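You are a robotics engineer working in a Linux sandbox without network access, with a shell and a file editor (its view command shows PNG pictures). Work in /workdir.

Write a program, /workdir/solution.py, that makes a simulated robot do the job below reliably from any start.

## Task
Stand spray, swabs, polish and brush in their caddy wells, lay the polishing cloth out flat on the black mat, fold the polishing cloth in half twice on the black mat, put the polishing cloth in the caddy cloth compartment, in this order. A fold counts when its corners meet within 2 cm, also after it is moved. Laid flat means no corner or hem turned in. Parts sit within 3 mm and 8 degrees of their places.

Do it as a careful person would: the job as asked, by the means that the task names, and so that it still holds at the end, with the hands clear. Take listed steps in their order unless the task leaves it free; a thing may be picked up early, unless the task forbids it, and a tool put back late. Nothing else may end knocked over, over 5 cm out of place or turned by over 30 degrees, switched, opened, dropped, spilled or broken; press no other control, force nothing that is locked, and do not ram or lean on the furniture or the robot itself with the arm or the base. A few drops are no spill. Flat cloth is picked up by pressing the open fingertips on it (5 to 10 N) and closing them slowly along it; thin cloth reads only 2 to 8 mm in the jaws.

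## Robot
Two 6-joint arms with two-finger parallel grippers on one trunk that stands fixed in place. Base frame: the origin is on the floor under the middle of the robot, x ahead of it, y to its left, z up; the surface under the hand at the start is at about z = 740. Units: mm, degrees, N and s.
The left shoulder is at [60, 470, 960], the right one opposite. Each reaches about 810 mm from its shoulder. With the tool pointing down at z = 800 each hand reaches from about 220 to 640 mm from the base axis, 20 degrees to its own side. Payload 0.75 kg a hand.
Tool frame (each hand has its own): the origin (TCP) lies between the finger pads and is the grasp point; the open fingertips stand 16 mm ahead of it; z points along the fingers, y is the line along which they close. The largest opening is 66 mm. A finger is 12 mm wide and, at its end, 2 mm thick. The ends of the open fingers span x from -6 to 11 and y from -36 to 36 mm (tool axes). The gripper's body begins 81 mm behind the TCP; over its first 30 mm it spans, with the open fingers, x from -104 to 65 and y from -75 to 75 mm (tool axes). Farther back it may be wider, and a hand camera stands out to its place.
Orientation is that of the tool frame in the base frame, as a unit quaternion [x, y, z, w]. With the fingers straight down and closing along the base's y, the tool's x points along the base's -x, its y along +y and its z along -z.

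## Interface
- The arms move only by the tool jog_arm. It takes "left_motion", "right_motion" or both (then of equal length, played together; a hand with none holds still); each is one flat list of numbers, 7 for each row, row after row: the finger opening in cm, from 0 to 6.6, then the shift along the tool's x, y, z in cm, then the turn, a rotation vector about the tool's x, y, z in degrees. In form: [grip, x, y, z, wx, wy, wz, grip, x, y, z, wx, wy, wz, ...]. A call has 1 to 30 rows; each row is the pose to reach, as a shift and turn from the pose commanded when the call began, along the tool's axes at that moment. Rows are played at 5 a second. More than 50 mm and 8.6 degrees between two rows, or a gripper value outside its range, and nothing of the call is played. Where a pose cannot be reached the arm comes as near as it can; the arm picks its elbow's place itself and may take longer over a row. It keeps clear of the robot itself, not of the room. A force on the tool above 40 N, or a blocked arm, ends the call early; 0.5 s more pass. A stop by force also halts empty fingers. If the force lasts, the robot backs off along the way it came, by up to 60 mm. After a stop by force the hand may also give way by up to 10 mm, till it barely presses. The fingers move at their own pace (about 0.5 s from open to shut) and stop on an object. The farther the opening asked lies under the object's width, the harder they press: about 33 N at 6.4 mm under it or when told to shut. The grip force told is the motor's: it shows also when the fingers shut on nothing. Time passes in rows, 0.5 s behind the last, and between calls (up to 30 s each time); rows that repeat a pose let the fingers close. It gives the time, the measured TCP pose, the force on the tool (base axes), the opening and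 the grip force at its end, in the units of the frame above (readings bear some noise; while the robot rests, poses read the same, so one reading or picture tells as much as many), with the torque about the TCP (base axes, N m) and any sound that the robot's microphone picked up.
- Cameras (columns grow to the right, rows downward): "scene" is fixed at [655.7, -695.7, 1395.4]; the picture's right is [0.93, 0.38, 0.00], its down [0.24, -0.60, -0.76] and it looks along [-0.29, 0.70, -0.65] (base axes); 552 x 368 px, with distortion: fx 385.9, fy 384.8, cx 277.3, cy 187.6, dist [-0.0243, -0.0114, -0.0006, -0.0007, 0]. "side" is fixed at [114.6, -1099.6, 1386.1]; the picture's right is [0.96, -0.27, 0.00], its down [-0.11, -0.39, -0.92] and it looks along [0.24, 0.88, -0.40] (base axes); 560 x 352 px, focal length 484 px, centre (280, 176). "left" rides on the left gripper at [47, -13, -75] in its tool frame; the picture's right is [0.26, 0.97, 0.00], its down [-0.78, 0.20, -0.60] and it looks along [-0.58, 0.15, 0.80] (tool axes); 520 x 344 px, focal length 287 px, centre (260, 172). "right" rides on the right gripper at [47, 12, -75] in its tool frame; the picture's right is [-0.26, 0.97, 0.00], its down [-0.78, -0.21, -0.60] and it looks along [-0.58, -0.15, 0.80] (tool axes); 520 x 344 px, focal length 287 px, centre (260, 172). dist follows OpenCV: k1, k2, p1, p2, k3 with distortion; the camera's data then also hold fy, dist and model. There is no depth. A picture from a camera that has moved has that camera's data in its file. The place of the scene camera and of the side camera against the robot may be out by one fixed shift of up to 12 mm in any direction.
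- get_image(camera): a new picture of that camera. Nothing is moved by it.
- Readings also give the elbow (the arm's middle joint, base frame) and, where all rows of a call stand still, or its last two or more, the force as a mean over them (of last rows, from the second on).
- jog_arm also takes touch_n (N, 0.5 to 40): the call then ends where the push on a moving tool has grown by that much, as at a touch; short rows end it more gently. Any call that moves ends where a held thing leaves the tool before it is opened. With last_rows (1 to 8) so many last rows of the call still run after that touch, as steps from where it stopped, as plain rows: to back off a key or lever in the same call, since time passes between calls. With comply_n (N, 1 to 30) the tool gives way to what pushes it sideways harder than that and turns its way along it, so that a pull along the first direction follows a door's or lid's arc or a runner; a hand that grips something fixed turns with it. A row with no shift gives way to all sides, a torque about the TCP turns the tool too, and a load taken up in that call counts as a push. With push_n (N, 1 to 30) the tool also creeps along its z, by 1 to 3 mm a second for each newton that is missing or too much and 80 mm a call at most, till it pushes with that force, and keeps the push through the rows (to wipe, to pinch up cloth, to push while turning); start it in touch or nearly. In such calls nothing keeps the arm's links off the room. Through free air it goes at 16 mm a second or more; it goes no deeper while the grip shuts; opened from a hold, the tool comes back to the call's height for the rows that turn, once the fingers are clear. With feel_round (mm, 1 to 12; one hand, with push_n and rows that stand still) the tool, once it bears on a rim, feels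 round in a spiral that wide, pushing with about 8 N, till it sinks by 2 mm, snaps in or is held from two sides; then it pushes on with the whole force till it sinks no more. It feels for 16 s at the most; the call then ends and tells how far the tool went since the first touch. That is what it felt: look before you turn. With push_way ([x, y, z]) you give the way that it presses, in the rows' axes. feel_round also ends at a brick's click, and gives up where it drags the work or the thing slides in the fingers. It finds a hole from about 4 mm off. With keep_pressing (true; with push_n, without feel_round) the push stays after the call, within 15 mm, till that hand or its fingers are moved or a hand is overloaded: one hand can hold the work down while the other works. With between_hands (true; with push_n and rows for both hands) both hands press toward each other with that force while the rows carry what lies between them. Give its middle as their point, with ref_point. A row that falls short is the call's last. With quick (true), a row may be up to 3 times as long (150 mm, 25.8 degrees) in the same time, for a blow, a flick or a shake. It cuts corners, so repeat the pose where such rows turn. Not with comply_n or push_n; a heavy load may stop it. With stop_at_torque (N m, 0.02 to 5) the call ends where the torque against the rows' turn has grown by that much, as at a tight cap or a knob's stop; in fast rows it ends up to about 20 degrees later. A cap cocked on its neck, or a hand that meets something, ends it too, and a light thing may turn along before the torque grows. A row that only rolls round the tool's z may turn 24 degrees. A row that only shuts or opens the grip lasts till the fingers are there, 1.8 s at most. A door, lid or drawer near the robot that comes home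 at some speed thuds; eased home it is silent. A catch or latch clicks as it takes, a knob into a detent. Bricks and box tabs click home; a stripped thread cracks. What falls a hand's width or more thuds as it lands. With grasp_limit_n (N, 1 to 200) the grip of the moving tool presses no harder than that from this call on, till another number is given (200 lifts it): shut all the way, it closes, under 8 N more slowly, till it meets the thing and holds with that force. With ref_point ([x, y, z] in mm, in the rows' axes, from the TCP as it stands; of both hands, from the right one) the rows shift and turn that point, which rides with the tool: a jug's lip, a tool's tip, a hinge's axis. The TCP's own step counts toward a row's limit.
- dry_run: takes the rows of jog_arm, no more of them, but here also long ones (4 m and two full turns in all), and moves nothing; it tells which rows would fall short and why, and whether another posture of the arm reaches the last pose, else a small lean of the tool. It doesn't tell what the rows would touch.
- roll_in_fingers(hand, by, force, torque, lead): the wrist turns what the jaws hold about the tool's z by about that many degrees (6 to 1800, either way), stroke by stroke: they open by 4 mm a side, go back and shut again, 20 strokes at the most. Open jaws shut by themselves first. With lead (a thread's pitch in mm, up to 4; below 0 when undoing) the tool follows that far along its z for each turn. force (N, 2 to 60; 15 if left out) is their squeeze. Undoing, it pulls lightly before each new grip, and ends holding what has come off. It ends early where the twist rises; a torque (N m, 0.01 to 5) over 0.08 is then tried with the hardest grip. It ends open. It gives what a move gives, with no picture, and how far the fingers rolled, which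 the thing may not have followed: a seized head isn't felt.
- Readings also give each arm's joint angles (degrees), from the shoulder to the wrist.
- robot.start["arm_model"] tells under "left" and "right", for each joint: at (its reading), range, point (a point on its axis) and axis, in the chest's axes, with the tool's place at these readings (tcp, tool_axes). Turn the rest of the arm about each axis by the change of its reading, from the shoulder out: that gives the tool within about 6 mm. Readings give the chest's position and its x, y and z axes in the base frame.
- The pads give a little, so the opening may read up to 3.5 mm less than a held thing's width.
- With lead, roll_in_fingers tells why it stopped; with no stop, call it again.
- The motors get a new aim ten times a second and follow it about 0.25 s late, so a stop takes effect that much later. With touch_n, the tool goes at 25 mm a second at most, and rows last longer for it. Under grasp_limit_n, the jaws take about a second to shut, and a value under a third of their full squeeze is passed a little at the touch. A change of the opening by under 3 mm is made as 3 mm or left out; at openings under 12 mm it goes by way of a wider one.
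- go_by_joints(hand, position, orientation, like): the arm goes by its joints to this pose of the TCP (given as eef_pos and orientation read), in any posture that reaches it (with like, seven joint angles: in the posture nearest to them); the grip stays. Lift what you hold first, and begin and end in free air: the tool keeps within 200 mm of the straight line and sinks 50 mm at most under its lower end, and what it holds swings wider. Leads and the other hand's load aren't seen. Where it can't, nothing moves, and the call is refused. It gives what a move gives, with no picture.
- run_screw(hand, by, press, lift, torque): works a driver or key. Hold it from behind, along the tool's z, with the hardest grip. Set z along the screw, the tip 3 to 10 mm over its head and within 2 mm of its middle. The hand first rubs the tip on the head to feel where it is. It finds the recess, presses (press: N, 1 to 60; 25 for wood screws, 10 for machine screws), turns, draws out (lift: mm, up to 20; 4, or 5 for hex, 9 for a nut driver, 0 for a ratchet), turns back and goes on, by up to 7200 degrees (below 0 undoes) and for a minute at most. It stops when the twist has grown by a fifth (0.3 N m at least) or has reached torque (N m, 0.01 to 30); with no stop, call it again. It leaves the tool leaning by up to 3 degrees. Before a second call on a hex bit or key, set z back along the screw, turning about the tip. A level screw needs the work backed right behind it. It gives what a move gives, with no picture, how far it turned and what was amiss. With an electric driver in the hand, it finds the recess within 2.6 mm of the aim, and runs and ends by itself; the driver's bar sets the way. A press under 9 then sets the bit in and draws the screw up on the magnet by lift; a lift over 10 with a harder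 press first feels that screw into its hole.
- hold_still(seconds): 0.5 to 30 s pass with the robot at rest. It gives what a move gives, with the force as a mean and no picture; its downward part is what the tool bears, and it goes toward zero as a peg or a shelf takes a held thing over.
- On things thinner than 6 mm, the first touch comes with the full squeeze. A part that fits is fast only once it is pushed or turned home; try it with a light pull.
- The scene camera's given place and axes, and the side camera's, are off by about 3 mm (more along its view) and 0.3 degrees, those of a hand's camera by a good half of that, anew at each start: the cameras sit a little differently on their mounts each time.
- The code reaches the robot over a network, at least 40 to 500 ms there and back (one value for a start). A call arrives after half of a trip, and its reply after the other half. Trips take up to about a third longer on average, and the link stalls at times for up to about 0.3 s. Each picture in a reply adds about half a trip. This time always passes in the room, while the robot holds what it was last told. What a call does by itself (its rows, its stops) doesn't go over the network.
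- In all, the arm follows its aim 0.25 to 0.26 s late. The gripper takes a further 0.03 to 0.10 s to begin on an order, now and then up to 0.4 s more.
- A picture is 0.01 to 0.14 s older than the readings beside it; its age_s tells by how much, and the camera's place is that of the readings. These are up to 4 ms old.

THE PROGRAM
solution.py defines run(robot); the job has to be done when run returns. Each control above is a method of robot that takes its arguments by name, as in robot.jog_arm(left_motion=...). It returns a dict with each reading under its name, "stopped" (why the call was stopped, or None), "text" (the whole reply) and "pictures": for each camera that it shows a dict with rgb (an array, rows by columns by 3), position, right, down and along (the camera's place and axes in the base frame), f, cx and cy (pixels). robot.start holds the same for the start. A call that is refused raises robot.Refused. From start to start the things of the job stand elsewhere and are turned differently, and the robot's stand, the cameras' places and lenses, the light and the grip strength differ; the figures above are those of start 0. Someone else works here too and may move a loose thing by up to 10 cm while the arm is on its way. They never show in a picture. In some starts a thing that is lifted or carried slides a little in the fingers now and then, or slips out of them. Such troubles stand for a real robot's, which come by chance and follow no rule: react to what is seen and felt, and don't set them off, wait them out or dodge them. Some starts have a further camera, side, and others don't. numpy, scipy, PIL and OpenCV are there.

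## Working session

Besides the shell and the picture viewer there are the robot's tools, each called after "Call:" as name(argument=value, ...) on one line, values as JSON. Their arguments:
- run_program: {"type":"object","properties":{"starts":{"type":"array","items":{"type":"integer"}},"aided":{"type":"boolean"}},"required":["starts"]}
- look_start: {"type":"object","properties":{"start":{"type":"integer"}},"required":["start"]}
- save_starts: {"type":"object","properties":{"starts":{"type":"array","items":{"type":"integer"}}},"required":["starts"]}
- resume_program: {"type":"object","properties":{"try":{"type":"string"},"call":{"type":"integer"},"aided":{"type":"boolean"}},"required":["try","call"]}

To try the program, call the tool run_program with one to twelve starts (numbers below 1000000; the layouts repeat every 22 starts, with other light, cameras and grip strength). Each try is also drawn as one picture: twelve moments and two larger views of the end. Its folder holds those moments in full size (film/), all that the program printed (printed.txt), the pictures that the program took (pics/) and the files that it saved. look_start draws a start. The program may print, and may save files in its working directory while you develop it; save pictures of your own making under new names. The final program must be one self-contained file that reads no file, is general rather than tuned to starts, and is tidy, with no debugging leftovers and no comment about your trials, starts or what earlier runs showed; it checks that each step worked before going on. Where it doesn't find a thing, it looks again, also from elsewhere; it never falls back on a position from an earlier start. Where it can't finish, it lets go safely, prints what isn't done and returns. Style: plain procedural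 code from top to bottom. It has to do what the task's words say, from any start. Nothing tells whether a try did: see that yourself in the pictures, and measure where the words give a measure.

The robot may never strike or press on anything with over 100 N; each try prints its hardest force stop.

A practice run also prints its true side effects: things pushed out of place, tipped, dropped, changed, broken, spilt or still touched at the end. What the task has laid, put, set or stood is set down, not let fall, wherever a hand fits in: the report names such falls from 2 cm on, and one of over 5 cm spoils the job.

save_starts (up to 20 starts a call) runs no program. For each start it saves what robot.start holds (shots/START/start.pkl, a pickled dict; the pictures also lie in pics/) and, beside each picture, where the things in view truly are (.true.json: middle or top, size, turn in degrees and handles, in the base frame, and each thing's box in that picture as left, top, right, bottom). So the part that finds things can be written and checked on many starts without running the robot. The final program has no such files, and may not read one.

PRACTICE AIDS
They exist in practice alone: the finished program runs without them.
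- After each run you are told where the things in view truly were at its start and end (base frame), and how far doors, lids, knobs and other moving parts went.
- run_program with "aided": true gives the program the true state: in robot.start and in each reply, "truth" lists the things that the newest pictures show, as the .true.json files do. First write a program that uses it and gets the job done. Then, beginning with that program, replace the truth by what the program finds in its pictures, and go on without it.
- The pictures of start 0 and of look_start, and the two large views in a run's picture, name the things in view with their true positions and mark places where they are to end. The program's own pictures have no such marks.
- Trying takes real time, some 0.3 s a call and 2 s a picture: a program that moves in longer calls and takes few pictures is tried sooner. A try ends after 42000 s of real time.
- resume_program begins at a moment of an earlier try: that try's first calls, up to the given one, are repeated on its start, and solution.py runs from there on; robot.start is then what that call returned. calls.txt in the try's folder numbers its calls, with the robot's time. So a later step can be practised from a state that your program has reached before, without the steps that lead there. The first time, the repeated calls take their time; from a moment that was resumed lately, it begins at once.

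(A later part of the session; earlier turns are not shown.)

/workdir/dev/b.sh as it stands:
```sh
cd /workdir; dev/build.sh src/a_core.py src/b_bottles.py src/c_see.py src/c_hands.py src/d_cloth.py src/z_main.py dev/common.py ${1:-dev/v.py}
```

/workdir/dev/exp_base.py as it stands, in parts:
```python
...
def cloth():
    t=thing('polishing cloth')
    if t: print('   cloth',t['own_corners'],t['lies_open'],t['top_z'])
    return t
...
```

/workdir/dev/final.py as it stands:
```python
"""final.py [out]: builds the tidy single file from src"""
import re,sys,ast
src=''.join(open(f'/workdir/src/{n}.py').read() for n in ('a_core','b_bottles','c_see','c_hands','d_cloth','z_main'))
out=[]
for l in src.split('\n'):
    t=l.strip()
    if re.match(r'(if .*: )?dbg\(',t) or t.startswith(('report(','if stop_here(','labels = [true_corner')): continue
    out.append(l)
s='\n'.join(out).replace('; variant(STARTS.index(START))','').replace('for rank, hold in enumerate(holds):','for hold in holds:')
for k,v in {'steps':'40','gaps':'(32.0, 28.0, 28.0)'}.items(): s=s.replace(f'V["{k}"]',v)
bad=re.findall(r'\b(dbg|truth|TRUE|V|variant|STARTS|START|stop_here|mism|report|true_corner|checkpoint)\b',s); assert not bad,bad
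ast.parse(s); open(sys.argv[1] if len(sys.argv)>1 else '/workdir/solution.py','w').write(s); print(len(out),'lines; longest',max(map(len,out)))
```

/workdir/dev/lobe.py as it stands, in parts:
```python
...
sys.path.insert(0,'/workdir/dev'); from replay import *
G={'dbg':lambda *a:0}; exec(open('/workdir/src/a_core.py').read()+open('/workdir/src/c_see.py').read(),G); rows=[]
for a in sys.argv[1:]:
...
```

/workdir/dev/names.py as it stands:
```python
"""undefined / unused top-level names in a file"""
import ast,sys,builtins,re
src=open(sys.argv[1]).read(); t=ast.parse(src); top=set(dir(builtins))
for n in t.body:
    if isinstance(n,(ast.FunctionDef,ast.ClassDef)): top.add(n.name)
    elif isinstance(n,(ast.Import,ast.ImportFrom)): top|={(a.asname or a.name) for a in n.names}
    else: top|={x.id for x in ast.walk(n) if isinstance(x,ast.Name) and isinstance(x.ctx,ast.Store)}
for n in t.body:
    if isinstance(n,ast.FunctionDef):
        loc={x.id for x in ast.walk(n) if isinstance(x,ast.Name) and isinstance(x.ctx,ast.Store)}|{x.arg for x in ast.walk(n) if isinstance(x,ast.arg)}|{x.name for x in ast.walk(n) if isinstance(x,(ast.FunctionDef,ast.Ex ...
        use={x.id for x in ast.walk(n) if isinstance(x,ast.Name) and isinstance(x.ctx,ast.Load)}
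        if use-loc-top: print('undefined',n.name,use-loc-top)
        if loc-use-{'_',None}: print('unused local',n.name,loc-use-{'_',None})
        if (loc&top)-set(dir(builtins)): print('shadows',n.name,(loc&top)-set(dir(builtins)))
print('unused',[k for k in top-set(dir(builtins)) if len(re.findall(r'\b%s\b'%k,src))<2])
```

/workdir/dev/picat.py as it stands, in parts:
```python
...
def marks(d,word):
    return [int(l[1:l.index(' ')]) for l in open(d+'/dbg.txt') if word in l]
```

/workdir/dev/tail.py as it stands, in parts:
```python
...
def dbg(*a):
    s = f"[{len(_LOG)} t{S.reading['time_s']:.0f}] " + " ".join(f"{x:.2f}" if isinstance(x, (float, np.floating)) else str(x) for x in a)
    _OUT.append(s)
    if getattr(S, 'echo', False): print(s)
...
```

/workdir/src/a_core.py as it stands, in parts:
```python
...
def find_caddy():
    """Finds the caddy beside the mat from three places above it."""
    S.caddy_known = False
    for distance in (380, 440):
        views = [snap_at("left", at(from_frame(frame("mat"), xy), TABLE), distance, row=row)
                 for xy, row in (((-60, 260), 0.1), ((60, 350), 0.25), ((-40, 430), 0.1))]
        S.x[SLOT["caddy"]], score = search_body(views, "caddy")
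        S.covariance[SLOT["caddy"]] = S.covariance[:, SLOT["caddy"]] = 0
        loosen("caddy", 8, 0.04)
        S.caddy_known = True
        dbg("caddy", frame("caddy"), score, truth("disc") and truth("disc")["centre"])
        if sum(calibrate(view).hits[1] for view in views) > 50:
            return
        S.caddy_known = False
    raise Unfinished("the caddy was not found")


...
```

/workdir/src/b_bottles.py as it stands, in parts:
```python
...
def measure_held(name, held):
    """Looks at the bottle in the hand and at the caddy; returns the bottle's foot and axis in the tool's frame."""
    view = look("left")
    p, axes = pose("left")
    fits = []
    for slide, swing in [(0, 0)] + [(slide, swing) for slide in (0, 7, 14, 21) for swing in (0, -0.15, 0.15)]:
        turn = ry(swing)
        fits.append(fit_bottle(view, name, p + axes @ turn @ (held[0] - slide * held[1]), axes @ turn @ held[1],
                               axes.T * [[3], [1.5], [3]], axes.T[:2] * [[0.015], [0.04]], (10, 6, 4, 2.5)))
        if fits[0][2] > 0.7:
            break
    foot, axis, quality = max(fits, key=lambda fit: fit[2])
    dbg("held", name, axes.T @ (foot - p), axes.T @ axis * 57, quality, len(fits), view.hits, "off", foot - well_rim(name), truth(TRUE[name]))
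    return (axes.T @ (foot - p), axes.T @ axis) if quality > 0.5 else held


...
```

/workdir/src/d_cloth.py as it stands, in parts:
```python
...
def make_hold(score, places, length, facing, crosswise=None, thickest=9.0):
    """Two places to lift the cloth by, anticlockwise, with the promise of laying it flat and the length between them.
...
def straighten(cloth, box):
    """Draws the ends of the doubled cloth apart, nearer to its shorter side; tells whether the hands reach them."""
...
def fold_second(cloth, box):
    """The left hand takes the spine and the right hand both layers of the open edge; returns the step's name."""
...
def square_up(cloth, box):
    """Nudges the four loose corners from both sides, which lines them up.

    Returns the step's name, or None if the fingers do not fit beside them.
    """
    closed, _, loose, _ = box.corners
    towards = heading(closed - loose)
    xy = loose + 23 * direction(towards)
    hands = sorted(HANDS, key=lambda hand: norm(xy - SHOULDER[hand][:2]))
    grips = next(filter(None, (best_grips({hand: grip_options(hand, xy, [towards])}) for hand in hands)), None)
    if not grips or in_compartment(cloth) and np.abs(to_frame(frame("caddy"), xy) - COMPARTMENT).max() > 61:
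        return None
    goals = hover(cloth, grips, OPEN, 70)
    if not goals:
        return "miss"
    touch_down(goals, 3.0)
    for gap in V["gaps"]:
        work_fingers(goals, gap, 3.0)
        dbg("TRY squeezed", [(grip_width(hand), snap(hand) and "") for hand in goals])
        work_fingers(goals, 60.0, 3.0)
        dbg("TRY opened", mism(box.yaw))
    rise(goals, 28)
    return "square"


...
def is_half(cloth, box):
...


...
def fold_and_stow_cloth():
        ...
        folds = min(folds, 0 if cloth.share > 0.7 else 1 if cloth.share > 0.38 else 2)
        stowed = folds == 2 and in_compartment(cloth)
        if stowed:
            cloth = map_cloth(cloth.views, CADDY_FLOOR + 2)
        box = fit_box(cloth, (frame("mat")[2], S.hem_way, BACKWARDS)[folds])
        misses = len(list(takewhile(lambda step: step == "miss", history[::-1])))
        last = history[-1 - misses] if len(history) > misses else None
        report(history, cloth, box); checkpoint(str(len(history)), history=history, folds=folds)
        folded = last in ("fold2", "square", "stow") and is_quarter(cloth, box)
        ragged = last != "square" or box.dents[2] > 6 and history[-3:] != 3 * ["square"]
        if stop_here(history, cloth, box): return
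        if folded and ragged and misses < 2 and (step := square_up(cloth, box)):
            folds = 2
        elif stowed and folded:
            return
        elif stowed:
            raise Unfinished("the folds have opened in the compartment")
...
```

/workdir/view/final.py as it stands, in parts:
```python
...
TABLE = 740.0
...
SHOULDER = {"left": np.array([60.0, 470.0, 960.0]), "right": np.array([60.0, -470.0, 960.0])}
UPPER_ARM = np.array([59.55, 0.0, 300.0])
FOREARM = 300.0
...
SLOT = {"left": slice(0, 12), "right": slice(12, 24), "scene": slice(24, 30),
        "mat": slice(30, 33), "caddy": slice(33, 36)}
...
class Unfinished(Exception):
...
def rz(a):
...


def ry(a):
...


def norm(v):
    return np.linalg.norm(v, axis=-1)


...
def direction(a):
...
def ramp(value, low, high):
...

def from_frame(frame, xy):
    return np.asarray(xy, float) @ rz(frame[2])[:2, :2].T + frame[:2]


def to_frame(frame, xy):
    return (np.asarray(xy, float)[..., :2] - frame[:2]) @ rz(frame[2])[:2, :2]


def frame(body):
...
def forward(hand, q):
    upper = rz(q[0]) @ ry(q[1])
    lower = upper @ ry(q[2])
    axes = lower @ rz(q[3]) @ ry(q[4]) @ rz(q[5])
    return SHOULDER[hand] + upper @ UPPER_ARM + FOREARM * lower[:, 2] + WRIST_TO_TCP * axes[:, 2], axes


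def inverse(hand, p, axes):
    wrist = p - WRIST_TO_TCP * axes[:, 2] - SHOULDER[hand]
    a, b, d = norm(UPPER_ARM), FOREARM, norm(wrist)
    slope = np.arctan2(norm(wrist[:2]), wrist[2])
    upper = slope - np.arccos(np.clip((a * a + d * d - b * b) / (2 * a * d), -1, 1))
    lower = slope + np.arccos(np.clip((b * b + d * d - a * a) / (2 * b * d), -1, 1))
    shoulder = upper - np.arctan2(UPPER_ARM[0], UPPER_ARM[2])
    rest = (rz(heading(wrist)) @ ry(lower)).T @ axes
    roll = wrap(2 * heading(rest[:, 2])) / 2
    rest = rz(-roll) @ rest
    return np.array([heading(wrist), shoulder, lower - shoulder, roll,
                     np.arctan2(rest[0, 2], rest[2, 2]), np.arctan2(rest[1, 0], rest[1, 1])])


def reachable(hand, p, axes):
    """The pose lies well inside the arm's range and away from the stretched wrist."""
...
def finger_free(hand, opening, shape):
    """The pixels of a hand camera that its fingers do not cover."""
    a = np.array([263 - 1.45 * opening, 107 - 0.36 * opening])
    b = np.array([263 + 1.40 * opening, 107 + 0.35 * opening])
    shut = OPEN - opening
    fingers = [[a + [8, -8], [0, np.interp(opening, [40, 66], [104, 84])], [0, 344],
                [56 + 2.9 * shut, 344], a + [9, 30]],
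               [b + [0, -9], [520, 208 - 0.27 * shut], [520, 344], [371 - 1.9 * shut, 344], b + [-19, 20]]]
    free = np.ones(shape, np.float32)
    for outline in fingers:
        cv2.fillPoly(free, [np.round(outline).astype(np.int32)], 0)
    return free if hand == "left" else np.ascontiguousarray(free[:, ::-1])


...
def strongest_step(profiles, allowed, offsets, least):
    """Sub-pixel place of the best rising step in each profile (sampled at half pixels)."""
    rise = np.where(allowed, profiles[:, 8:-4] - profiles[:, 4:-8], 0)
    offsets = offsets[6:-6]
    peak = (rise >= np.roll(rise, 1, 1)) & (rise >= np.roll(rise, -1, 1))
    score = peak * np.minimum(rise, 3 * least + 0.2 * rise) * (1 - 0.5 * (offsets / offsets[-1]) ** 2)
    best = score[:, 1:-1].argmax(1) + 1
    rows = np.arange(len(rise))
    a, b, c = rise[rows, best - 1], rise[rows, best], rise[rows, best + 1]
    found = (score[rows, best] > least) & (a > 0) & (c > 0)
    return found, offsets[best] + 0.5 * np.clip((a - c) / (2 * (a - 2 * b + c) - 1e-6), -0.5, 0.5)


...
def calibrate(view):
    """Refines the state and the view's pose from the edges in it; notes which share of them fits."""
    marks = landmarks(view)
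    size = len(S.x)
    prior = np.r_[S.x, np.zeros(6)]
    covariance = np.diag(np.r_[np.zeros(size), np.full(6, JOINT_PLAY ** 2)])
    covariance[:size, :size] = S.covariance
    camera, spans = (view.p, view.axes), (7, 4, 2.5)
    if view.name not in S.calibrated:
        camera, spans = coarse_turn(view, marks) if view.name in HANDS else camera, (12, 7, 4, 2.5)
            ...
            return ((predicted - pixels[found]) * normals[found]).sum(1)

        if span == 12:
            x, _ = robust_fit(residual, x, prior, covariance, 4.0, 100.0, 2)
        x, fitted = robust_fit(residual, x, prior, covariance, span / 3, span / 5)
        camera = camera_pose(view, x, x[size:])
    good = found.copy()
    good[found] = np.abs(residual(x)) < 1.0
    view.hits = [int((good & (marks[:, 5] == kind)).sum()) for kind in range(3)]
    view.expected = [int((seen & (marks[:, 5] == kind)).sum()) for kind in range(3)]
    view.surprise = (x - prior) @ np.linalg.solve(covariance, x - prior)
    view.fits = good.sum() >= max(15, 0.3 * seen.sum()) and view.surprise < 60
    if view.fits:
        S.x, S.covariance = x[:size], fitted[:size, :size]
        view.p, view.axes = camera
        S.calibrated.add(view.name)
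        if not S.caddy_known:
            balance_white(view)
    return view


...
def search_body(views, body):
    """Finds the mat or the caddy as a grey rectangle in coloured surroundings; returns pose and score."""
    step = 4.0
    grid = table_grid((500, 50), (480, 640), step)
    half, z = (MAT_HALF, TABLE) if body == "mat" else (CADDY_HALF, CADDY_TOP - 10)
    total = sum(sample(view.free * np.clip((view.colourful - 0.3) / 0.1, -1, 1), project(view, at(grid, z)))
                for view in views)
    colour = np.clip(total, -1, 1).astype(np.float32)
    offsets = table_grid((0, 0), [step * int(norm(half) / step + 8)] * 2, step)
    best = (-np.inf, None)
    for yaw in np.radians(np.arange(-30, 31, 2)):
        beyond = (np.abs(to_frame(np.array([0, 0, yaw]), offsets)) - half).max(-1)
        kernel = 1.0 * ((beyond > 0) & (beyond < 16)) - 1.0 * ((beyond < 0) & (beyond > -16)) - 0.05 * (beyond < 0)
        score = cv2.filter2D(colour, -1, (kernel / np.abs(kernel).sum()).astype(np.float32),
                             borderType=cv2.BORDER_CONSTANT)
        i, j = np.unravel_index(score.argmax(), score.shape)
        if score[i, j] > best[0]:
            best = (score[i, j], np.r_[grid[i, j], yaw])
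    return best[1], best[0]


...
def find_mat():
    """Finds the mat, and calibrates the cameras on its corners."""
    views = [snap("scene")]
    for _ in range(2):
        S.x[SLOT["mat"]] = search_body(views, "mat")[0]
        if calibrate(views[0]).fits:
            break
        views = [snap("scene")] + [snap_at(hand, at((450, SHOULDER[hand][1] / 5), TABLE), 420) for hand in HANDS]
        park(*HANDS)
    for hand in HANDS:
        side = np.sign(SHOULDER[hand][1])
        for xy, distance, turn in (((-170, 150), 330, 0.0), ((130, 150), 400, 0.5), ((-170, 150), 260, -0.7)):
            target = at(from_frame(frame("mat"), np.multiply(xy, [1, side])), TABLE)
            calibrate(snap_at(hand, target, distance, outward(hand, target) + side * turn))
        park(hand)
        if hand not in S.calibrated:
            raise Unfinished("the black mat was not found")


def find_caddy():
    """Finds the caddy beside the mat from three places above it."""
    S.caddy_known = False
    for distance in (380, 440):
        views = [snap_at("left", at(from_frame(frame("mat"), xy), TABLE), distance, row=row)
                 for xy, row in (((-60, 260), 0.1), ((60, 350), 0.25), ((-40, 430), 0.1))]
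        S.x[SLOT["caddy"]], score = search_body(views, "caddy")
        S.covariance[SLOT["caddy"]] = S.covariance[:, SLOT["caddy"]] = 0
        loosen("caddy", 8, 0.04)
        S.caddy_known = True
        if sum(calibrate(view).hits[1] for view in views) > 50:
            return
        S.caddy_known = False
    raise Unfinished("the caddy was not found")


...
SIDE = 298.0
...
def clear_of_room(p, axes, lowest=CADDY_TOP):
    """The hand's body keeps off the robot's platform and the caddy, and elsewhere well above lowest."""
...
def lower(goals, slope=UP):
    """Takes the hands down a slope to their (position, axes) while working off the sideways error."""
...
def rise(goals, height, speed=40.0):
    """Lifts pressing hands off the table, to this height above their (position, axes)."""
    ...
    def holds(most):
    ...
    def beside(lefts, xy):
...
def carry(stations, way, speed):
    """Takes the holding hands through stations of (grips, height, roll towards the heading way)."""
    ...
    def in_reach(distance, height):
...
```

```bash
cd /workdir && python3 - <<'E'
def edit(p,*pairs):
    s=open(p).read()
    for a,b in pairs:
        assert s.count(a)==1,(a,s.count(a))
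        s=s.replace(a,b)
    open(p,'w').write(s)
edit('src/a_core.py',
('''def from_frame(frame, xy):
    return np.asarray(xy, float) @ rz(frame[2])[:2, :2].T + frame[:2]''','''def from_frame(origin, xy):
    return np.asarray(xy, float) @ rz(origin[2])[:2, :2].T + origin[:2]'''),
('''def to_frame(frame, xy):
    return (np.asarray(xy, float)[..., :2] - frame[:2]) @ rz(frame[2])[:2, :2]''','''def to_frame(origin, xy):
    """A place in the frame whose x, y and yaw are given as origin."""
    return (np.asarray(xy, float)[..., :2] - origin[:2]) @ rz(origin[2])[:2, :2]'''),
('''    lower = upper @ ry(q[2])
    axes = lower @ rz(q[3]) @ ry(q[4]) @ rz(q[5])
    return SHOULDER[hand] + upper @ UPPER_ARM + FOREARM * lower[:, 2]''','''    fore = upper @ ry(q[2])
    axes = fore @ rz(q[3]) @ ry(q[4]) @ rz(q[5])
    return SHOULDER[hand] + upper @ UPPER_ARM + FOREARM * fore[:, 2]'''),
('    lower = slope + np.arccos','    fore = slope + np.arccos'),('ry(lower)).T','ry(fore)).T'),('lower - shoulder','fore - shoulder'),
('''    for outline in fingers:
        cv2.fillPoly(free, [np.round(outline)''','''    for finger in fingers:
        cv2.fillPoly(free, [np.round(finger)'''),
('''    rise = np.where(allowed''','''    climb = np.where(allowed'''),
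('(rise >= np.roll(rise, 1, 1)) & (rise >= np.roll(rise, -1, 1))','(climb >= np.roll(climb, 1, 1)) & (climb >= np.roll(climb, -1, 1))'),
('np.minimum(rise, 3 * least + 0.2 * rise)','np.minimum(climb, 3 * least + 0.2 * climb)'),
('np.arange(len(rise))','np.arange(len(climb))'),('rise[rows, best - 1], rise[rows, best], rise[rows, best + 1]','climb[rows, best - 1], climb[rows, best], climb[rows, best + 1]'),
('''    view.hits = [int((good & (marks[:, 5] == kind)).sum()) for kind in range(3)]
    view.expected = [int((seen & (marks[:, 5] == kind)).sum()) for kind in range(3)]
    view.surprise = (x - prior) @ np.linalg.solve(covariance, x - prior)
    view.fits = good.sum() >= max(15, 0.3 * seen.sum()) and view.surprise < 60
    if not view.fits and sum(view.expected) > 20: dbg("cal", view.name, view.hits, view.expected, view.surprise, view.fits)
''','''    view.caddy_edges = (good & (marks[:, 5] == 1)).sum()
    surprise = (x - prior) @ np.linalg.solve(covariance, x - prior)
    view.fits = good.sum() >= max(15, 0.3 * seen.sum()) and surprise < 60
    if not view.fits and seen.sum() > 20: dbg("cal", view.name, good.sum(), seen.sum(), surprise)
'''),
('from the edges in it; notes which share of them fits.','from the edges in it; notes whether they fit.'),
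('S.x[SLOT["caddy"]], score = search_body(views, "caddy")','S.x[SLOT["caddy"]] = search_body(views, "caddy")'),
('frame("caddy"), score, truth','frame("caddy"), truth'),
('calibrate(view).hits[1]','calibrate(view).caddy_edges'),
('search_body(views, "mat")[0]','search_body(views, "mat")'),
('    return best[1], best[0]','    return best[1]'),('returns pose and score','returns x, y and yaw'),
)
edit('src/b_bottles.py',(' view.hits, "off"',' "off"'))
edit('src/d_cloth.py',('V["gaps"]','(34.0, 26.0, 20.0)'))
E
python3 dev/final.py view/final.py && python3 dev/names.py view/final.py; awk 'length>120{print FILENAME":"FNR": "$0}' src/*.py | grep -v "dbg("
```

```text
1966 lines; longest 142
unused ['run']
src/b_bottles.py:95:             rows += [(foot + h * axis + radius * radial, axis, -radial) for h in np.linspace(low + 2, top - 2, 10 + 5 * end)]
src/b_bottles.py:260:         cost = norm(via - start) + norm(end - via) + 5 * height + 1000 * (not 220 < norm(via - SHOULDER["left"][:2]) < 570)
src/c_hands.py:77:     return next((goal for goal in poses if reachable(hand, *goal) and (height > 60 or clear_of_room(*goal, TABLE))), (p, axes))
src/c_hands.py:137:     goals = {hand: tip_pose((xy + shifts[hand], yaw, lean), cloth.z - TABLE + 4) for hand, (xy, yaw, lean) in grips.items()}
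src/c_hands.py:192:     """The left hand's pose over its grip first that lets the right hand come nearest, and that one's grips up to last."""
src/c_hands.py:207:             return choice[0], [found[1] for xy in np.linspace(xy, hem, 4)[:-1] if (found := beside(choice[:1], xy))] + [last]
src/c_hands.py:353:     """Brings the hands back to their ends against the heading way; the path holds their distances, heights and rolls."""
src/c_hands.py:359:         distance = next((nearer for nearer in range(distance, distance - 60, -10) if in_reach(nearer, height)), distance)
src/c_see.py:45:     return SimpleNamespace(views=views, z=z, edge=edge, inward=inward, unseen=edge[unseen], share=moments["m00"] / SIDE ** 2,
src/d_cloth.py:140:         holds.extend(make_hold(weight * score, places, length, facing) for weight, facing in zip(weights, (True, False)))
src/d_cloth.py:164:     first, last = (cloth.edge[(sign * onward - 4 * np.abs(off)).argmax()] + deeper * direction(across) for sign in (-1, 1))
src/d_cloth.py:414:         carry([({"left": (point, yaw + now - towards, lean * ramp(k, 6, 0))}, 42 - 12 * ramp(k, 6, 8), 0.4 * ramp(k, 8, 13))
src/d_cloth.py:467:         elif folds and last in ("fold1", "straighten") and misses < 3 and is_half(cloth, box) and (step := fold_second(cloth, box)):
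src/d_cloth.py:469:         elif folds == 1 and (last == "slip" or box.sides[1::2].min() < 286 and history[-2:] != 2 * ["straighten"]) and straighten(cloth, box):
```

```bash
cd /workdir && cat > dev/ed.py <<'E'
def edit(p,*pairs):
    s=open(p).read()
    for a,b in pairs:
        assert s.count(a)==1,(a,s.count(a))
        s=s.replace(a,b)
    open(p,'w').write(s)
E
python3 - <<'E'
exec(open('dev/ed.py').read())
edit('src/b_bottles.py',
('''            rows += [(foot + h * axis + radius * radial, axis, -radial) for h in np.linspace(low + 2, top - 2, 10 + 5 * end)]''',
'''            rows += [(foot + h * axis + radius * radial, axis, -radial)
                     for h in np.linspace(low + 2, top - 2, 10 + 5 * end)]'''),
('''        cost = norm(via - start) + norm(end - via) + 5 * height + 1000 * (not 220 < norm(via - SHOULDER["left"][:2]) < 570)''',
'''        in_reach = 220 < norm(via - SHOULDER["left"][:2]) < 570
        cost = norm(via - start) + norm(end - via) + 5 * height + 1000 * (not in_reach)'''))
edit('src/c_hands.py',
('''    return next((goal for goal in poses if reachable(hand, *goal) and (height > 60 or clear_of_room(*goal, TABLE))), (p, axes))''',
'''    free = (goal for goal in poses if reachable(hand, *goal) and (height > 60 or clear_of_room(*goal, TABLE)))
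    return next(free, (p, axes))'''),
('''cloth.z - TABLE + 4) for hand, (xy, yaw, lean) in grips.items()}''','''cloth.z - TABLE + 4)
             for hand, (xy, yaw, lean) in grips.items()}'''),
('''"""The left hand's pose over its grip first that lets the right hand come nearest, and that one's grips up to last."""''',
'''"""The left hand's pose over the grip first that lets the right one come nearest, and its grips up to last."""'''),
('''            return choice[0], [found[1] for xy in np.linspace(xy, hem, 4)[:-1] if (found := beside(choice[:1], xy))] + [last]''',
'''            stations = [beside(choice[:1], place) for place in np.linspace(xy, hem, 4)[:-1]]
            return choice[0], [grip for _, grip in filter(None, stations)] + [last]'''),
('''"""Brings the hands back to their ends against the heading way; the path holds their distances, heights and rolls."""''',
'''"""Brings the hands back to their ends against the heading way, along a path of (distance, height, roll)."""'''),
('''next((nearer for nearer in range(distance, distance - 60, -10) if in_reach(nearer, height)), distance)''','''next((less for less in range(distance, distance - 60, -10) if in_reach(less, height)), distance)'''))
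edit('src/c_see.py',
('''unseen=edge[unseen], share=moments["m00"] / SIDE ** 2,
                           middle=''','''unseen=edge[unseen],
                           share=moments["m00"] / SIDE ** 2,
                           middle='''))
edit('src/d_cloth.py',
('''        holds.extend(make_hold(weight * score, places, length, facing) for weight, facing in zip(weights, (True, False)))''',
'''        for weight, facing in zip(weights, (True, False)):
            holds.append(make_hold(weight * score, places, length, facing))'''),
('''    first, last = (cloth.edge[(sign * onward - 4 * np.abs(off)).argmax()] + deeper * direction(across) for sign in (-1, 1))''',
'''    ends = [(sign * onward - 4 * np.abs(off)).argmax() for sign in (-1, 1)]
    first, last = cloth.edge[ends] + deeper * direction(across)'''),
('''        carry([({"left": (point, yaw + now - towards, lean * ramp(k, 6, 0))}, 42 - 12 * ramp(k, 6, 8), 0.4 * ramp(k, 8, 13))
''','''        carry([({"left": (point, yaw + now - towards, lean * ramp(k, 6, 0))},
                42 - 12 * ramp(k, 6, 8), 0.4 * ramp(k, 8, 13))
'''),
('''        elif folds and last in ("fold1", "straighten") and misses < 3 and is_half(cloth, box) and (step := fold_second(cloth, box)):''',
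'''        elif halved and misses < 3 and (step := fold_second(cloth, box)):'''),
('''        elif folds == 1 and (last == "slip" or box.sides[1::2].min() < 286 and history[-2:] != 2 * ["straighten"]) and straighten(cloth, box):''',
'''        elif folds == 1 and rucked and straighten(cloth, box):'''),
('''        folded = last in''','''        halved = folds and last in ("fold1", "straighten") and is_half(cloth, box)
        rucked = last == "slip" or box.sides[1::2].min() < 286 and history[-2:] != 2 * ["straighten"]
        folded = last in'''))
E
python3 dev/final.py view/final.py && python3 dev/names.py view/final.py; sh dev/b.sh; timeout 500 python dev/t_mock.py 22001 22005 2>&1 | tail -9 | cut -c1-200; python3 dev/final.py; cp solution.py dev/final_053.py
```

```text
1977 lines; longest 120
unused ['run']
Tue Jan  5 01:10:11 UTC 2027
== 22005
   pull
   laid 360 [309, 30, -66, 0] [456, -205, 133, 0]
   laid 360 [538, 97, -92, 12] [529, -185, 87, 0]
   laid 360 [265, 83, -84, 0] [296, -194, 97, 0]
   stretch True   laid 205 [445, 101, -92, 0] [435, -183, 87, 0]
   laid 195 [326, -13, -33, 24] [432, -83, -33, 0]
   stow True  route [ -31.2 -297.4  -60.   -60.    53.    31. ] [ 3.7 44.2 11.7]
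   t 533 calls 333 cpu 9
1977 lines; longest 120
```

Call:
run_program(starts=[1000,1001,1002,1003,1004,1005,1006,1007,1008,1009,1010,1011])

```text
start 1000: the program ran to its end; ended at 714 s after 544 calls; force stops 0; side effects: none; picture: runs/053_start1000/film.png
truly, at the start (base frame, mm): spray bottle middle [405.0, 45.0, 791.0], turned -75.0 degrees; swab tube middle [369.0, -42.0, 781.0], turned -133.0 degrees; polish bottle middle [325.0, 430.0, 777.0], turned -161.0 degrees; lens brush middle [437.0, 420.0, 780.0], turned -86.0 degrees; polishing cloth middle [497.0, -122.0, 755.0], its own corners [[472.0, -15.0, 741.0], [507.0, -93.0, 741.0], [601.0, -238.0, 741.0], [385.0, -130.0, 741.0]], 34% lying open; black mat top [438.0, -108.0, 740.0], turned -96.0 degrees; caddy cloth compartment top [471.0, 196.0, 744.0], turned -96.0 degrees; disc care caddy middle [475.0, 235.0, 753.0], turned -96.0 degrees
truly, at the end (base frame, mm): spray bottle middle [559.0, 326.0, 795.0], turned -29.0 degrees; swab tube middle [511.0, 331.0, 785.0], turned -81.0 degrees; polish bottle middle [464.0, 337.0, 781.0], turned -157.0 degrees; lens brush middle [418.0, 342.0, 784.0], turned -85.0 degrees; polishing cloth middle [487.0, 195.0, 750.0], its own corners [[420.0, 119.0, 745.0], [422.0, 130.0, 754.0], [416.0, 133.0, 749.0], [415.0, 127.0, 747.0]], 25% lying open; black mat top [438.0, -108.0, 740.0], turned -96.0 degrees; caddy cloth compartment top [471.0, 196.0, 744.0], turned -96.0 degrees; disc care caddy middle [476.0, 235.0, 753.0], turned -96.0 degrees

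start 1001: the program ran to its end; ended at 827 s after 591 calls; force stops 0; side effects: none; picture: runs/053_start1001/film.png
truly, at the start (base frame, mm): spray bottle middle [332.0, 174.0, 791.0], turned 32.0 degrees; swab tube middle [333.0, 430.0, 781.0], turned -113.0 degrees; polish bottle middle [333.0, 301.0, 777.0], turned -166.0 degrees; lens brush middle [298.0, 376.0, 780.0], turned -84.0 degrees; polishing cloth middle [520.0, -192.0, 753.0], its own corners [[526.0, -79.0, 741.0], [533.0, -176.0, 741.0], [573.0, -352.0, 741.0], [392.0, -190.0, 741.0]], 37% lying open; black mat top [471.0, -85.0, 740.0], turned -93.0 degrees; caddy cloth compartment top [489.0, 220.0, 744.0], turned -93.0 degrees; disc care caddy middle [492.0, 260.0, 753.0], turned -93.0 degrees
truly, at the end (base frame, mm): spray bottle middle [571.0, 355.0, 795.0], turned 76.0 degrees; swab tube middle [523.0, 358.0, 785.0], turned -149.0 degrees; polish bottle middle [474.0, 360.0, 781.0], turned -136.0 degrees; lens brush middle [429.0, 364.0, 784.0], turned -62.0 degrees; polishing cloth middle [497.0, 227.0, 748.0], its own corners [[432.0, 154.0, 746.0], [434.0, 155.0, 752.0], [428.0, 157.0, 749.0], [430.0, 156.0, 747.0]], 25% lying open; black mat top [471.0, -85.0, 740.0], turned -93.0 degrees; caddy cloth compartment top [489.0, 220.0, 744.0], turned -94.0 degrees; disc care caddy middle [492.0, 260.0, 753.0], turned -94.0 degrees

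start 1002: the program ran to its end; ended at 807 s after 547 calls; force stops 0; side effects: none; picture: runs/053_start1002/film.png
truly, at the start (base frame, mm): spray bottle middle [338.0, 296.0, 791.0], turned -32.0 degrees; swab tube middle [366.0, -94.0, 781.0], turned -118.0 degrees; polish bottle middle [346.0, 166.0, 777.0], turned 159.0 degrees; lens brush middle [361.0, 237.0, 780.0], turned -106.0 degrees; polishing cloth middle [467.0, -124.0, 755.0], its own corners [[441.0, -14.0, 741.0], [472.0, -101.0, 741.0], [580.0, -206.0, 741.0], [351.0, -170.0, 741.0]], 32% lying open; black mat top [471.0, -124.0, 740.0], turned -97.0 degrees; caddy cloth compartment top [508.0, 180.0, 744.0], turned -97.0 degrees; disc care caddy middle [512.0, 219.0, 753.0], turned -97.0 degrees
truly, at the end (base frame, mm): spray bottle middle [599.0, 310.0, 795.0], turned 2.0 degrees; swab tube middle [549.0, 314.0, 785.0], turned -64.0 degrees; polish bottle middle [502.0, 321.0, 781.0], turned -147.0 degrees; lens brush middle [457.0, 326.0, 784.0], turned -76.0 degrees; polishing cloth middle [521.0, 184.0, 748.0], its own corners [[454.0, 106.0, 745.0], [454.0, 118.0, 760.0], [448.0, 115.0, 748.0], [451.0, 109.0, 747.0]], 26% lying open; black mat top [471.0, -124.0, 740.0], turned -97.0 degrees; caddy cloth compartment top [508.0, 179.0, 744.0], turned -97.0 degrees; disc care caddy middle [513.0, 219.0, 753.0], turned -97.0 degrees

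start 1003: the program ran to its end; ended at 830 s after 592 calls; force stops 0; side effects: none; picture: runs/053_start1003/film.png
truly, at the start (base frame, mm): spray bottle middle [346.0, 42.0, 791.0], turned -160.0 degrees; swab tube middle [274.0, 399.0, 781.0], turned 40.0 degrees; polish bottle middle [273.0, 318.0, 777.0], turned -141.0 degrees; lens brush middle [314.0, 243.0, 780.0], turned -124.0 degrees; polishing cloth middle [583.0, -101.0, 754.0], its own corners [[564.0, 12.0, 741.0], [594.0, -72.0, 741.0], [689.0, -222.0, 741.0], [468.0, -111.0, 741.0]], 36% lying open; black mat top [480.0, -78.0, 740.0], turned -90.0 degrees; caddy cloth compartment top [482.0, 227.0, 744.0], turned -90.0 degrees; disc care caddy middle [482.0, 267.0, 753.0], turned -90.0 degrees
truly, at the end (base frame, mm): spray bottle middle [557.0, 365.0, 795.0], turned -105.0 degrees; swab tube middle [507.0, 366.0, 785.0], turned 52.0 degrees; polish bottle middle [459.0, 367.0, 781.0], turned -103.0 degrees; lens brush middle [414.0, 367.0, 784.0], turned -80.0 degrees; polishing cloth middle [487.0, 231.0, 750.0], its own corners [[426.0, 158.0, 749.0], [425.0, 162.0, 753.0], [418.0, 162.0, 752.0], [418.0, 161.0, 749.0]], 25% lying open; black mat top [480.0, -78.0, 740.0], turned -90.0 degrees; caddy cloth compartment top [482.0, 227.0, 744.0], turned -90.0 degrees; disc care caddy middle [482.0, 267.0, 753.0], turned -90.0 degrees

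start 1004: the program ran to its end; ended at 793 s after 583 calls; force stops 0; side effects: none; picture: runs/053_start1004/film.png
truly, at the start (base frame, mm): spray bottle middle [458.0, 37.0, 791.0], turned -168.0 degrees; swab tube middle [355.0, 422.0, 781.0], turned -36.0 degrees; polish bottle middle [343.0, 216.0, 777.0], turned -129.0 degrees; lens brush middle [317.0, 331.0, 780.0], turned -63.0 degrees; polishing cloth middle [591.0, -88.0, 756.0], its own corners [[531.0, 4.0, 741.0], [587.0, -75.0, 741.0], [705.0, -202.0, 741.0], [523.0, -101.0, 741.0]], 32% lying open; black mat top [483.0, -109.0, 740.0], turned -93.0 degrees; caddy cloth compartment top [501.0, 196.0, 744.0], turned -93.0 degrees; disc care caddy middle [503.0, 235.0, 753.0], turned -93.0 degrees
truly, at the end (base frame, mm): spray bottle middle [583.0, 330.0, 795.0], turned -124.0 degrees; swab tube middle [534.0, 333.0, 785.0], turned -31.0 degrees; polish bottle middle [486.0, 336.0, 781.0], turned -89.0 degrees; lens brush middle [441.0, 338.0, 784.0], turned -38.0 degrees; polishing cloth middle [515.0, 192.0, 748.0], its own corners [[459.0, 107.0, 745.0], [452.0, 117.0, 754.0], [448.0, 118.0, 752.0], [455.0, 110.0, 747.0]], 27% lying open; black mat top [483.0, -109.0, 740.0], turned -93.0 degrees; caddy cloth compartment top [501.0, 196.0, 744.0], turned -93.0 degrees; disc care caddy middle [503.0, 235.0, 753.0], turned -93.0 degrees

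start 1005: the program ran to its end; ended at 771 s after 579 calls; force stops 0; side effects: none; picture: runs/053_start1005/film.png
truly, at the start (base frame, mm): spray bottle middle [325.0, 218.0, 791.0], turned 66.0 degrees; swab tube middle [335.0, 2.0, 781.0], turned 157.0 degrees; polish bottle middle [280.0, 367.0, 777.0], turned -107.0 degrees; lens brush middle [316.0, 268.0, 780.0], turned -74.0 degrees; polishing cloth middle [505.0, -55.0, 755.0], its own corners [[452.0, 45.0, 741.0], [514.0, -38.0, 741.0], [636.0, -148.0, 741.0], [403.0, -117.0, 741.0]], 33% lying open; black mat top [483.0, -83.0, 740.0], turned -90.0 degrees; caddy cloth compartment top [485.0, 222.0, 744.0], turned -90.0 degrees; disc care caddy middle [485.0, 262.0, 753.0], turned -90.0 degrees
truly, at the end (base frame, mm): spray bottle middle [561.0, 362.0, 795.0], turned 139.0 degrees; swab tube middle [510.0, 361.0, 785.0], turned -144.0 degrees; polish bottle middle [462.0, 362.0, 781.0], turned -81.0 degrees; lens brush middle [417.0, 363.0, 784.0], turned -36.0 degrees; polishing cloth middle [494.0, 230.0, 748.0], its own corners [[439.0, 149.0, 747.0], [437.0, 154.0, 756.0], [433.0, 152.0, 752.0], [434.0, 150.0, 748.0]], 26% lying open; black mat top [483.0, -83.0, 740.0], turned -90.0 degrees; caddy cloth compartment top [485.0, 222.0, 744.0], turned -91.0 degrees; disc care caddy middle [485.0, 262.0, 753.0], turned -91.0 degrees

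start 1006: the program ran to its end; ended at 1069 s after 619 calls; force stops 0; side effects: none; picture: runs/053_start1006/film.png
truly, at the start (base frame, mm): spray bottle middle [330.0, 233.0, 791.0], turned 69.0 degrees; swab tube middle [329.0, 68.0, 781.0], turned -58.0 degrees; polish bottle middle [317.0, 324.0, 777.0], turned 139.0 degrees; lens brush middle [268.0, 302.0, 780.0], turned -93.0 degrees; polishing cloth middle [500.0, -26.0, 756.0], its own corners [[456.0, 73.0, 741.0], [500.0, -6.0, 741.0], [612.0, -134.0, 741.0], [393.0, -34.0, 741.0]], 33% lying open; black mat top [504.0, -48.0, 740.0], turned -87.0 degrees; caddy cloth compartment top [487.0, 257.0, 744.0], turned -87.0 degrees; disc care caddy middle [485.0, 297.0, 753.0], turned -87.0 degrees
truly, at the end (base frame, mm): spray bottle middle [553.0, 400.0, 795.0], turned 113.0 degrees; swab tube middle [504.0, 397.0, 785.0], turned 2.0 degrees; polish bottle middle [455.0, 395.0, 781.0], turned 128.0 degrees; lens brush middle [411.0, 393.0, 784.0], turned -51.0 degrees; polishing cloth middle [496.0, 270.0, 748.0], its own corners [[447.0, 187.0, 747.0], [451.0, 188.0, 752.0], [440.0, 187.0, 753.0], [440.0, 188.0, 747.0]], 26% lying open; black mat top [504.0, -48.0, 740.0], turned -87.0 degrees; caddy cloth compartment top [487.0, 257.0, 744.0], turned -87.0 degrees; disc care caddy middle [485.0, 296.0, 753.0], turned -87.0 degrees

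start 1007: the program ran to its end; ended at 915 s after 577 calls; force stops 0; side effects: none; picture: runs/053_start1007/film.png
truly, at the start (base frame, mm): spray bottle middle [335.0, 394.0, 791.0], turned -92.0 degrees; swab tube middle [291.0, 144.0, 781.0], turned 20.0 degrees; polish bottle middle [377.0, 21.0, 777.0], turned -98.0 degrees; lens brush middle [301.0, 232.0, 780.0], turned -96.0 degrees; polishing cloth middle [498.0, -131.0, 754.0], its own corners [[500.0, -20.0, 741.0], [517.0, -117.0, 741.0], [577.0, -278.0, 741.0], [370.0, -124.0, 741.0]], 38% lying open; black mat top [475.0, -112.0, 740.0], turned -93.0 degrees; caddy cloth compartment top [493.0, 193.0, 744.0], turned -93.0 degrees; disc care caddy middle [496.0, 232.0, 753.0], turned -93.0 degrees
truly, at the end (base frame, mm): spray bottle middle [575.0, 327.0, 795.0], turned -81.0 degrees; swab tube middle [527.0, 330.0, 785.0], turned 72.0 degrees; polish bottle middle [478.0, 333.0, 781.0], turned -47.0 degrees; lens brush middle [433.0, 336.0, 784.0], turned -58.0 degrees; polishing cloth middle [501.0, 199.0, 750.0], its own corners [[434.0, 130.0, 746.0], [435.0, 133.0, 758.0], [430.0, 141.0, 747.0], [431.0, 133.0, 746.0]], 24% lying open; black mat top [475.0, -112.0, 740.0], turned -93.0 degrees; caddy cloth compartment top [493.0, 193.0, 744.0], turned -94.0 degrees; disc care caddy middle [496.0, 232.0, 753.0], turned -94.0 degrees

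start 1008: the program ran to its end; ended at 771 s after 577 calls; force stops 0; side effects: none; picture: runs/053_start1008/film.png
truly, at the start (base frame, mm): spray bottle middle [337.0, 455.0, 791.0], turned 153.0 degrees; swab tube middle [315.0, 227.0, 781.0], turned 14.0 degrees; polish bottle middle [321.0, -3.0, 777.0], turned -7.0 degrees; lens brush middle [319.0, 308.0, 780.0], turned -78.0 degrees; polishing cloth middle [571.0, -34.0, 754.0], its own corners [[547.0, 79.0, 741.0], [579.0, -8.0, 741.0], [673.0, -156.0, 741.0], [459.0, -45.0, 744.0]], 36% lying open; black mat top [486.0, -63.0, 740.0], turned -90.0 degrees; caddy cloth compartment top [488.0, 243.0, 744.0], turned -90.0 degrees; disc care caddy middle [488.0, 282.0, 753.0], turned -90.0 degrees
truly, at the end (base frame, mm): spray bottle middle [563.0, 381.0, 795.0], turned 156.0 degrees; swab tube middle [515.0, 382.0, 785.0], turned 57.0 degrees; polish bottle middle [466.0, 382.0, 781.0], turned 54.0 degrees; lens brush middle [421.0, 383.0, 784.0], turned -46.0 degrees; polishing cloth middle [494.0, 255.0, 748.0], its own corners [[433.0, 179.0, 746.0], [431.0, 183.0, 756.0], [427.0, 185.0, 750.0], [429.0, 182.0, 751.0]], 26% lying open; black mat top [486.0, -63.0, 740.0], turned -90.0 degrees; caddy cloth compartment top [489.0, 243.0, 744.0], turned -90.0 degrees; disc care caddy middle [489.0, 282.0, 753.0], turned -90.0 degrees

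start 1009: the program ran to its end; ended at 871 s after 608 calls; force stops 0; side effects: none; picture: runs/053_start1009/film.png
truly, at the start (base frame, mm): spray bottle middle [314.0, 316.0, 791.0], turned 150.0 degrees; swab tube middle [447.0, 64.0, 781.0], turned 145.0 degrees; polish bottle middle [337.0, 265.0, 777.0], turned 172.0 degrees; lens brush middle [419.0, 439.0, 780.0], turned -75.0 degrees; polishing cloth middle [475.0, -132.0, 755.0], its own corners [[468.0, -16.0, 741.0], [494.0, -99.0, 741.0], [571.0, -256.0, 741.0], [387.0, -138.0, 741.0]], 35% lying open; black mat top [463.0, -87.0, 740.0], turned -95.0 degrees; caddy cloth compartment top [491.0, 217.0, 744.0], turned -95.0 degrees; disc care caddy middle [494.0, 257.0, 753.0], turned -95.0 degrees
truly, at the end (base frame, mm): spray bottle middle [577.0, 349.0, 795.0], turned -160.0 degrees; swab tube middle [528.0, 354.0, 785.0], turned -175.0 degrees; polish bottle middle [481.0, 358.0, 781.0], turned -155.0 degrees; lens brush middle [435.0, 362.0, 784.0], turned -77.0 degrees; polishing cloth middle [502.0, 220.0, 750.0], its own corners [[438.0, 148.0, 751.0], [437.0, 149.0, 755.0], [432.0, 153.0, 753.0], [433.0, 150.0, 751.0]], 25% lying open; black mat top [463.0, -87.0, 740.0], turned -95.0 degrees; caddy cloth compartment top [491.0, 217.0, 744.0], turned -95.0 degrees; disc care caddy middle [495.0, 257.0, 753.0], turned -95.0 degrees

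start 1010: the program ran to its end; ended at 829 s after 607 calls; force stops 0; side effects: none; picture: runs/053_start1010/film.png
truly, at the start (base frame, mm): spray bottle middle [323.0, 125.0, 791.0], turned -116.0 degrees; swab tube middle [433.0, 430.0, 781.0], turned 98.0 degrees; polish bottle middle [324.0, 452.0, 777.0], turned -38.0 degrees; lens brush middle [312.0, 247.0, 780.0], turned -62.0 degrees; polishing cloth middle [507.0, -162.0, 754.0], its own corners [[504.0, -54.0, 741.0], [522.0, -134.0, 741.0], [581.0, -305.0, 741.0], [434.0, -156.0, 741.0]], 34% lying open; black mat top [488.0, -94.0, 740.0], turned -92.0 degrees; caddy cloth compartment top [501.0, 211.0, 744.0], turned -92.0 degrees; disc care caddy middle [502.0, 251.0, 753.0], turned -92.0 degrees
truly, at the end (base frame, mm): spray bottle middle [581.0, 346.0, 795.0], turned -64.0 degrees; swab tube middle [530.0, 349.0, 785.0], turned 102.0 degrees; polish bottle middle [483.0, 351.0, 781.0], turned -36.0 degrees; lens brush middle [438.0, 352.0, 784.0], turned -21.0 degrees; polishing cloth middle [510.0, 218.0, 750.0], its own corners [[445.0, 146.0, 749.0], [446.0, 146.0, 755.0], [443.0, 148.0, 753.0], [443.0, 147.0, 751.0]], 25% lying open; black mat top [488.0, -94.0, 740.0], turned -92.0 degrees; caddy cloth compartment top [501.0, 211.0, 744.0], turned -92.0 degrees; disc care caddy middle [503.0, 250.0, 753.0], turned -92.0 degrees

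start 1011: the program ran to its end; ended at 904 s after 615 calls; force stops 0; side effects: none; picture: runs/053_start1011/film.png
truly, at the start (base frame, mm): spray bottle middle [374.0, 444.0, 791.0], turned -152.0 degrees; swab tube middle [468.0, -14.0, 781.0], turned -19.0 degrees; polish bottle middle [308.0, 259.0, 777.0], turned -126.0 degrees; lens brush middle [369.0, 301.0, 780.0], turned -106.0 degrees; polishing cloth middle [503.0, -136.0, 754.0], its own corners [[493.0, -38.0, 741.0], [475.0, -125.0, 741.0], [555.0, -286.0, 741.0], [419.0, -130.0, 741.0]], 32% lying open; black mat top [486.0, -85.0, 740.0], turned -94.0 degrees; caddy cloth compartment top [508.0, 220.0, 744.0], turned -94.0 degrees; disc care caddy middle [511.0, 259.0, 753.0], turned -94.0 degrees
truly, at the end (base frame, mm): spray bottle middle [593.0, 352.0, 795.0], turned -150.0 degrees; swab tube middle [544.0, 357.0, 785.0], turned 27.0 degrees; polish bottle middle [496.0, 360.0, 781.0], turned -122.0 degrees; lens brush middle [451.0, 363.0, 784.0], turned -82.0 degrees; polishing cloth middle [510.0, 238.0, 748.0], its own corners [[435.0, 178.0, 747.0], [436.0, 174.0, 756.0], [432.0, 176.0, 752.0], [431.0, 180.0, 746.0]], 25% lying open; black mat top [486.0, -85.0, 740.0], turned -94.0 degrees; caddy cloth compartment top [509.0, 219.0, 744.0], turned -94.0 degrees; disc care caddy middle [512.0, 259.0, 753.0], turned -94.0 degrees
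```

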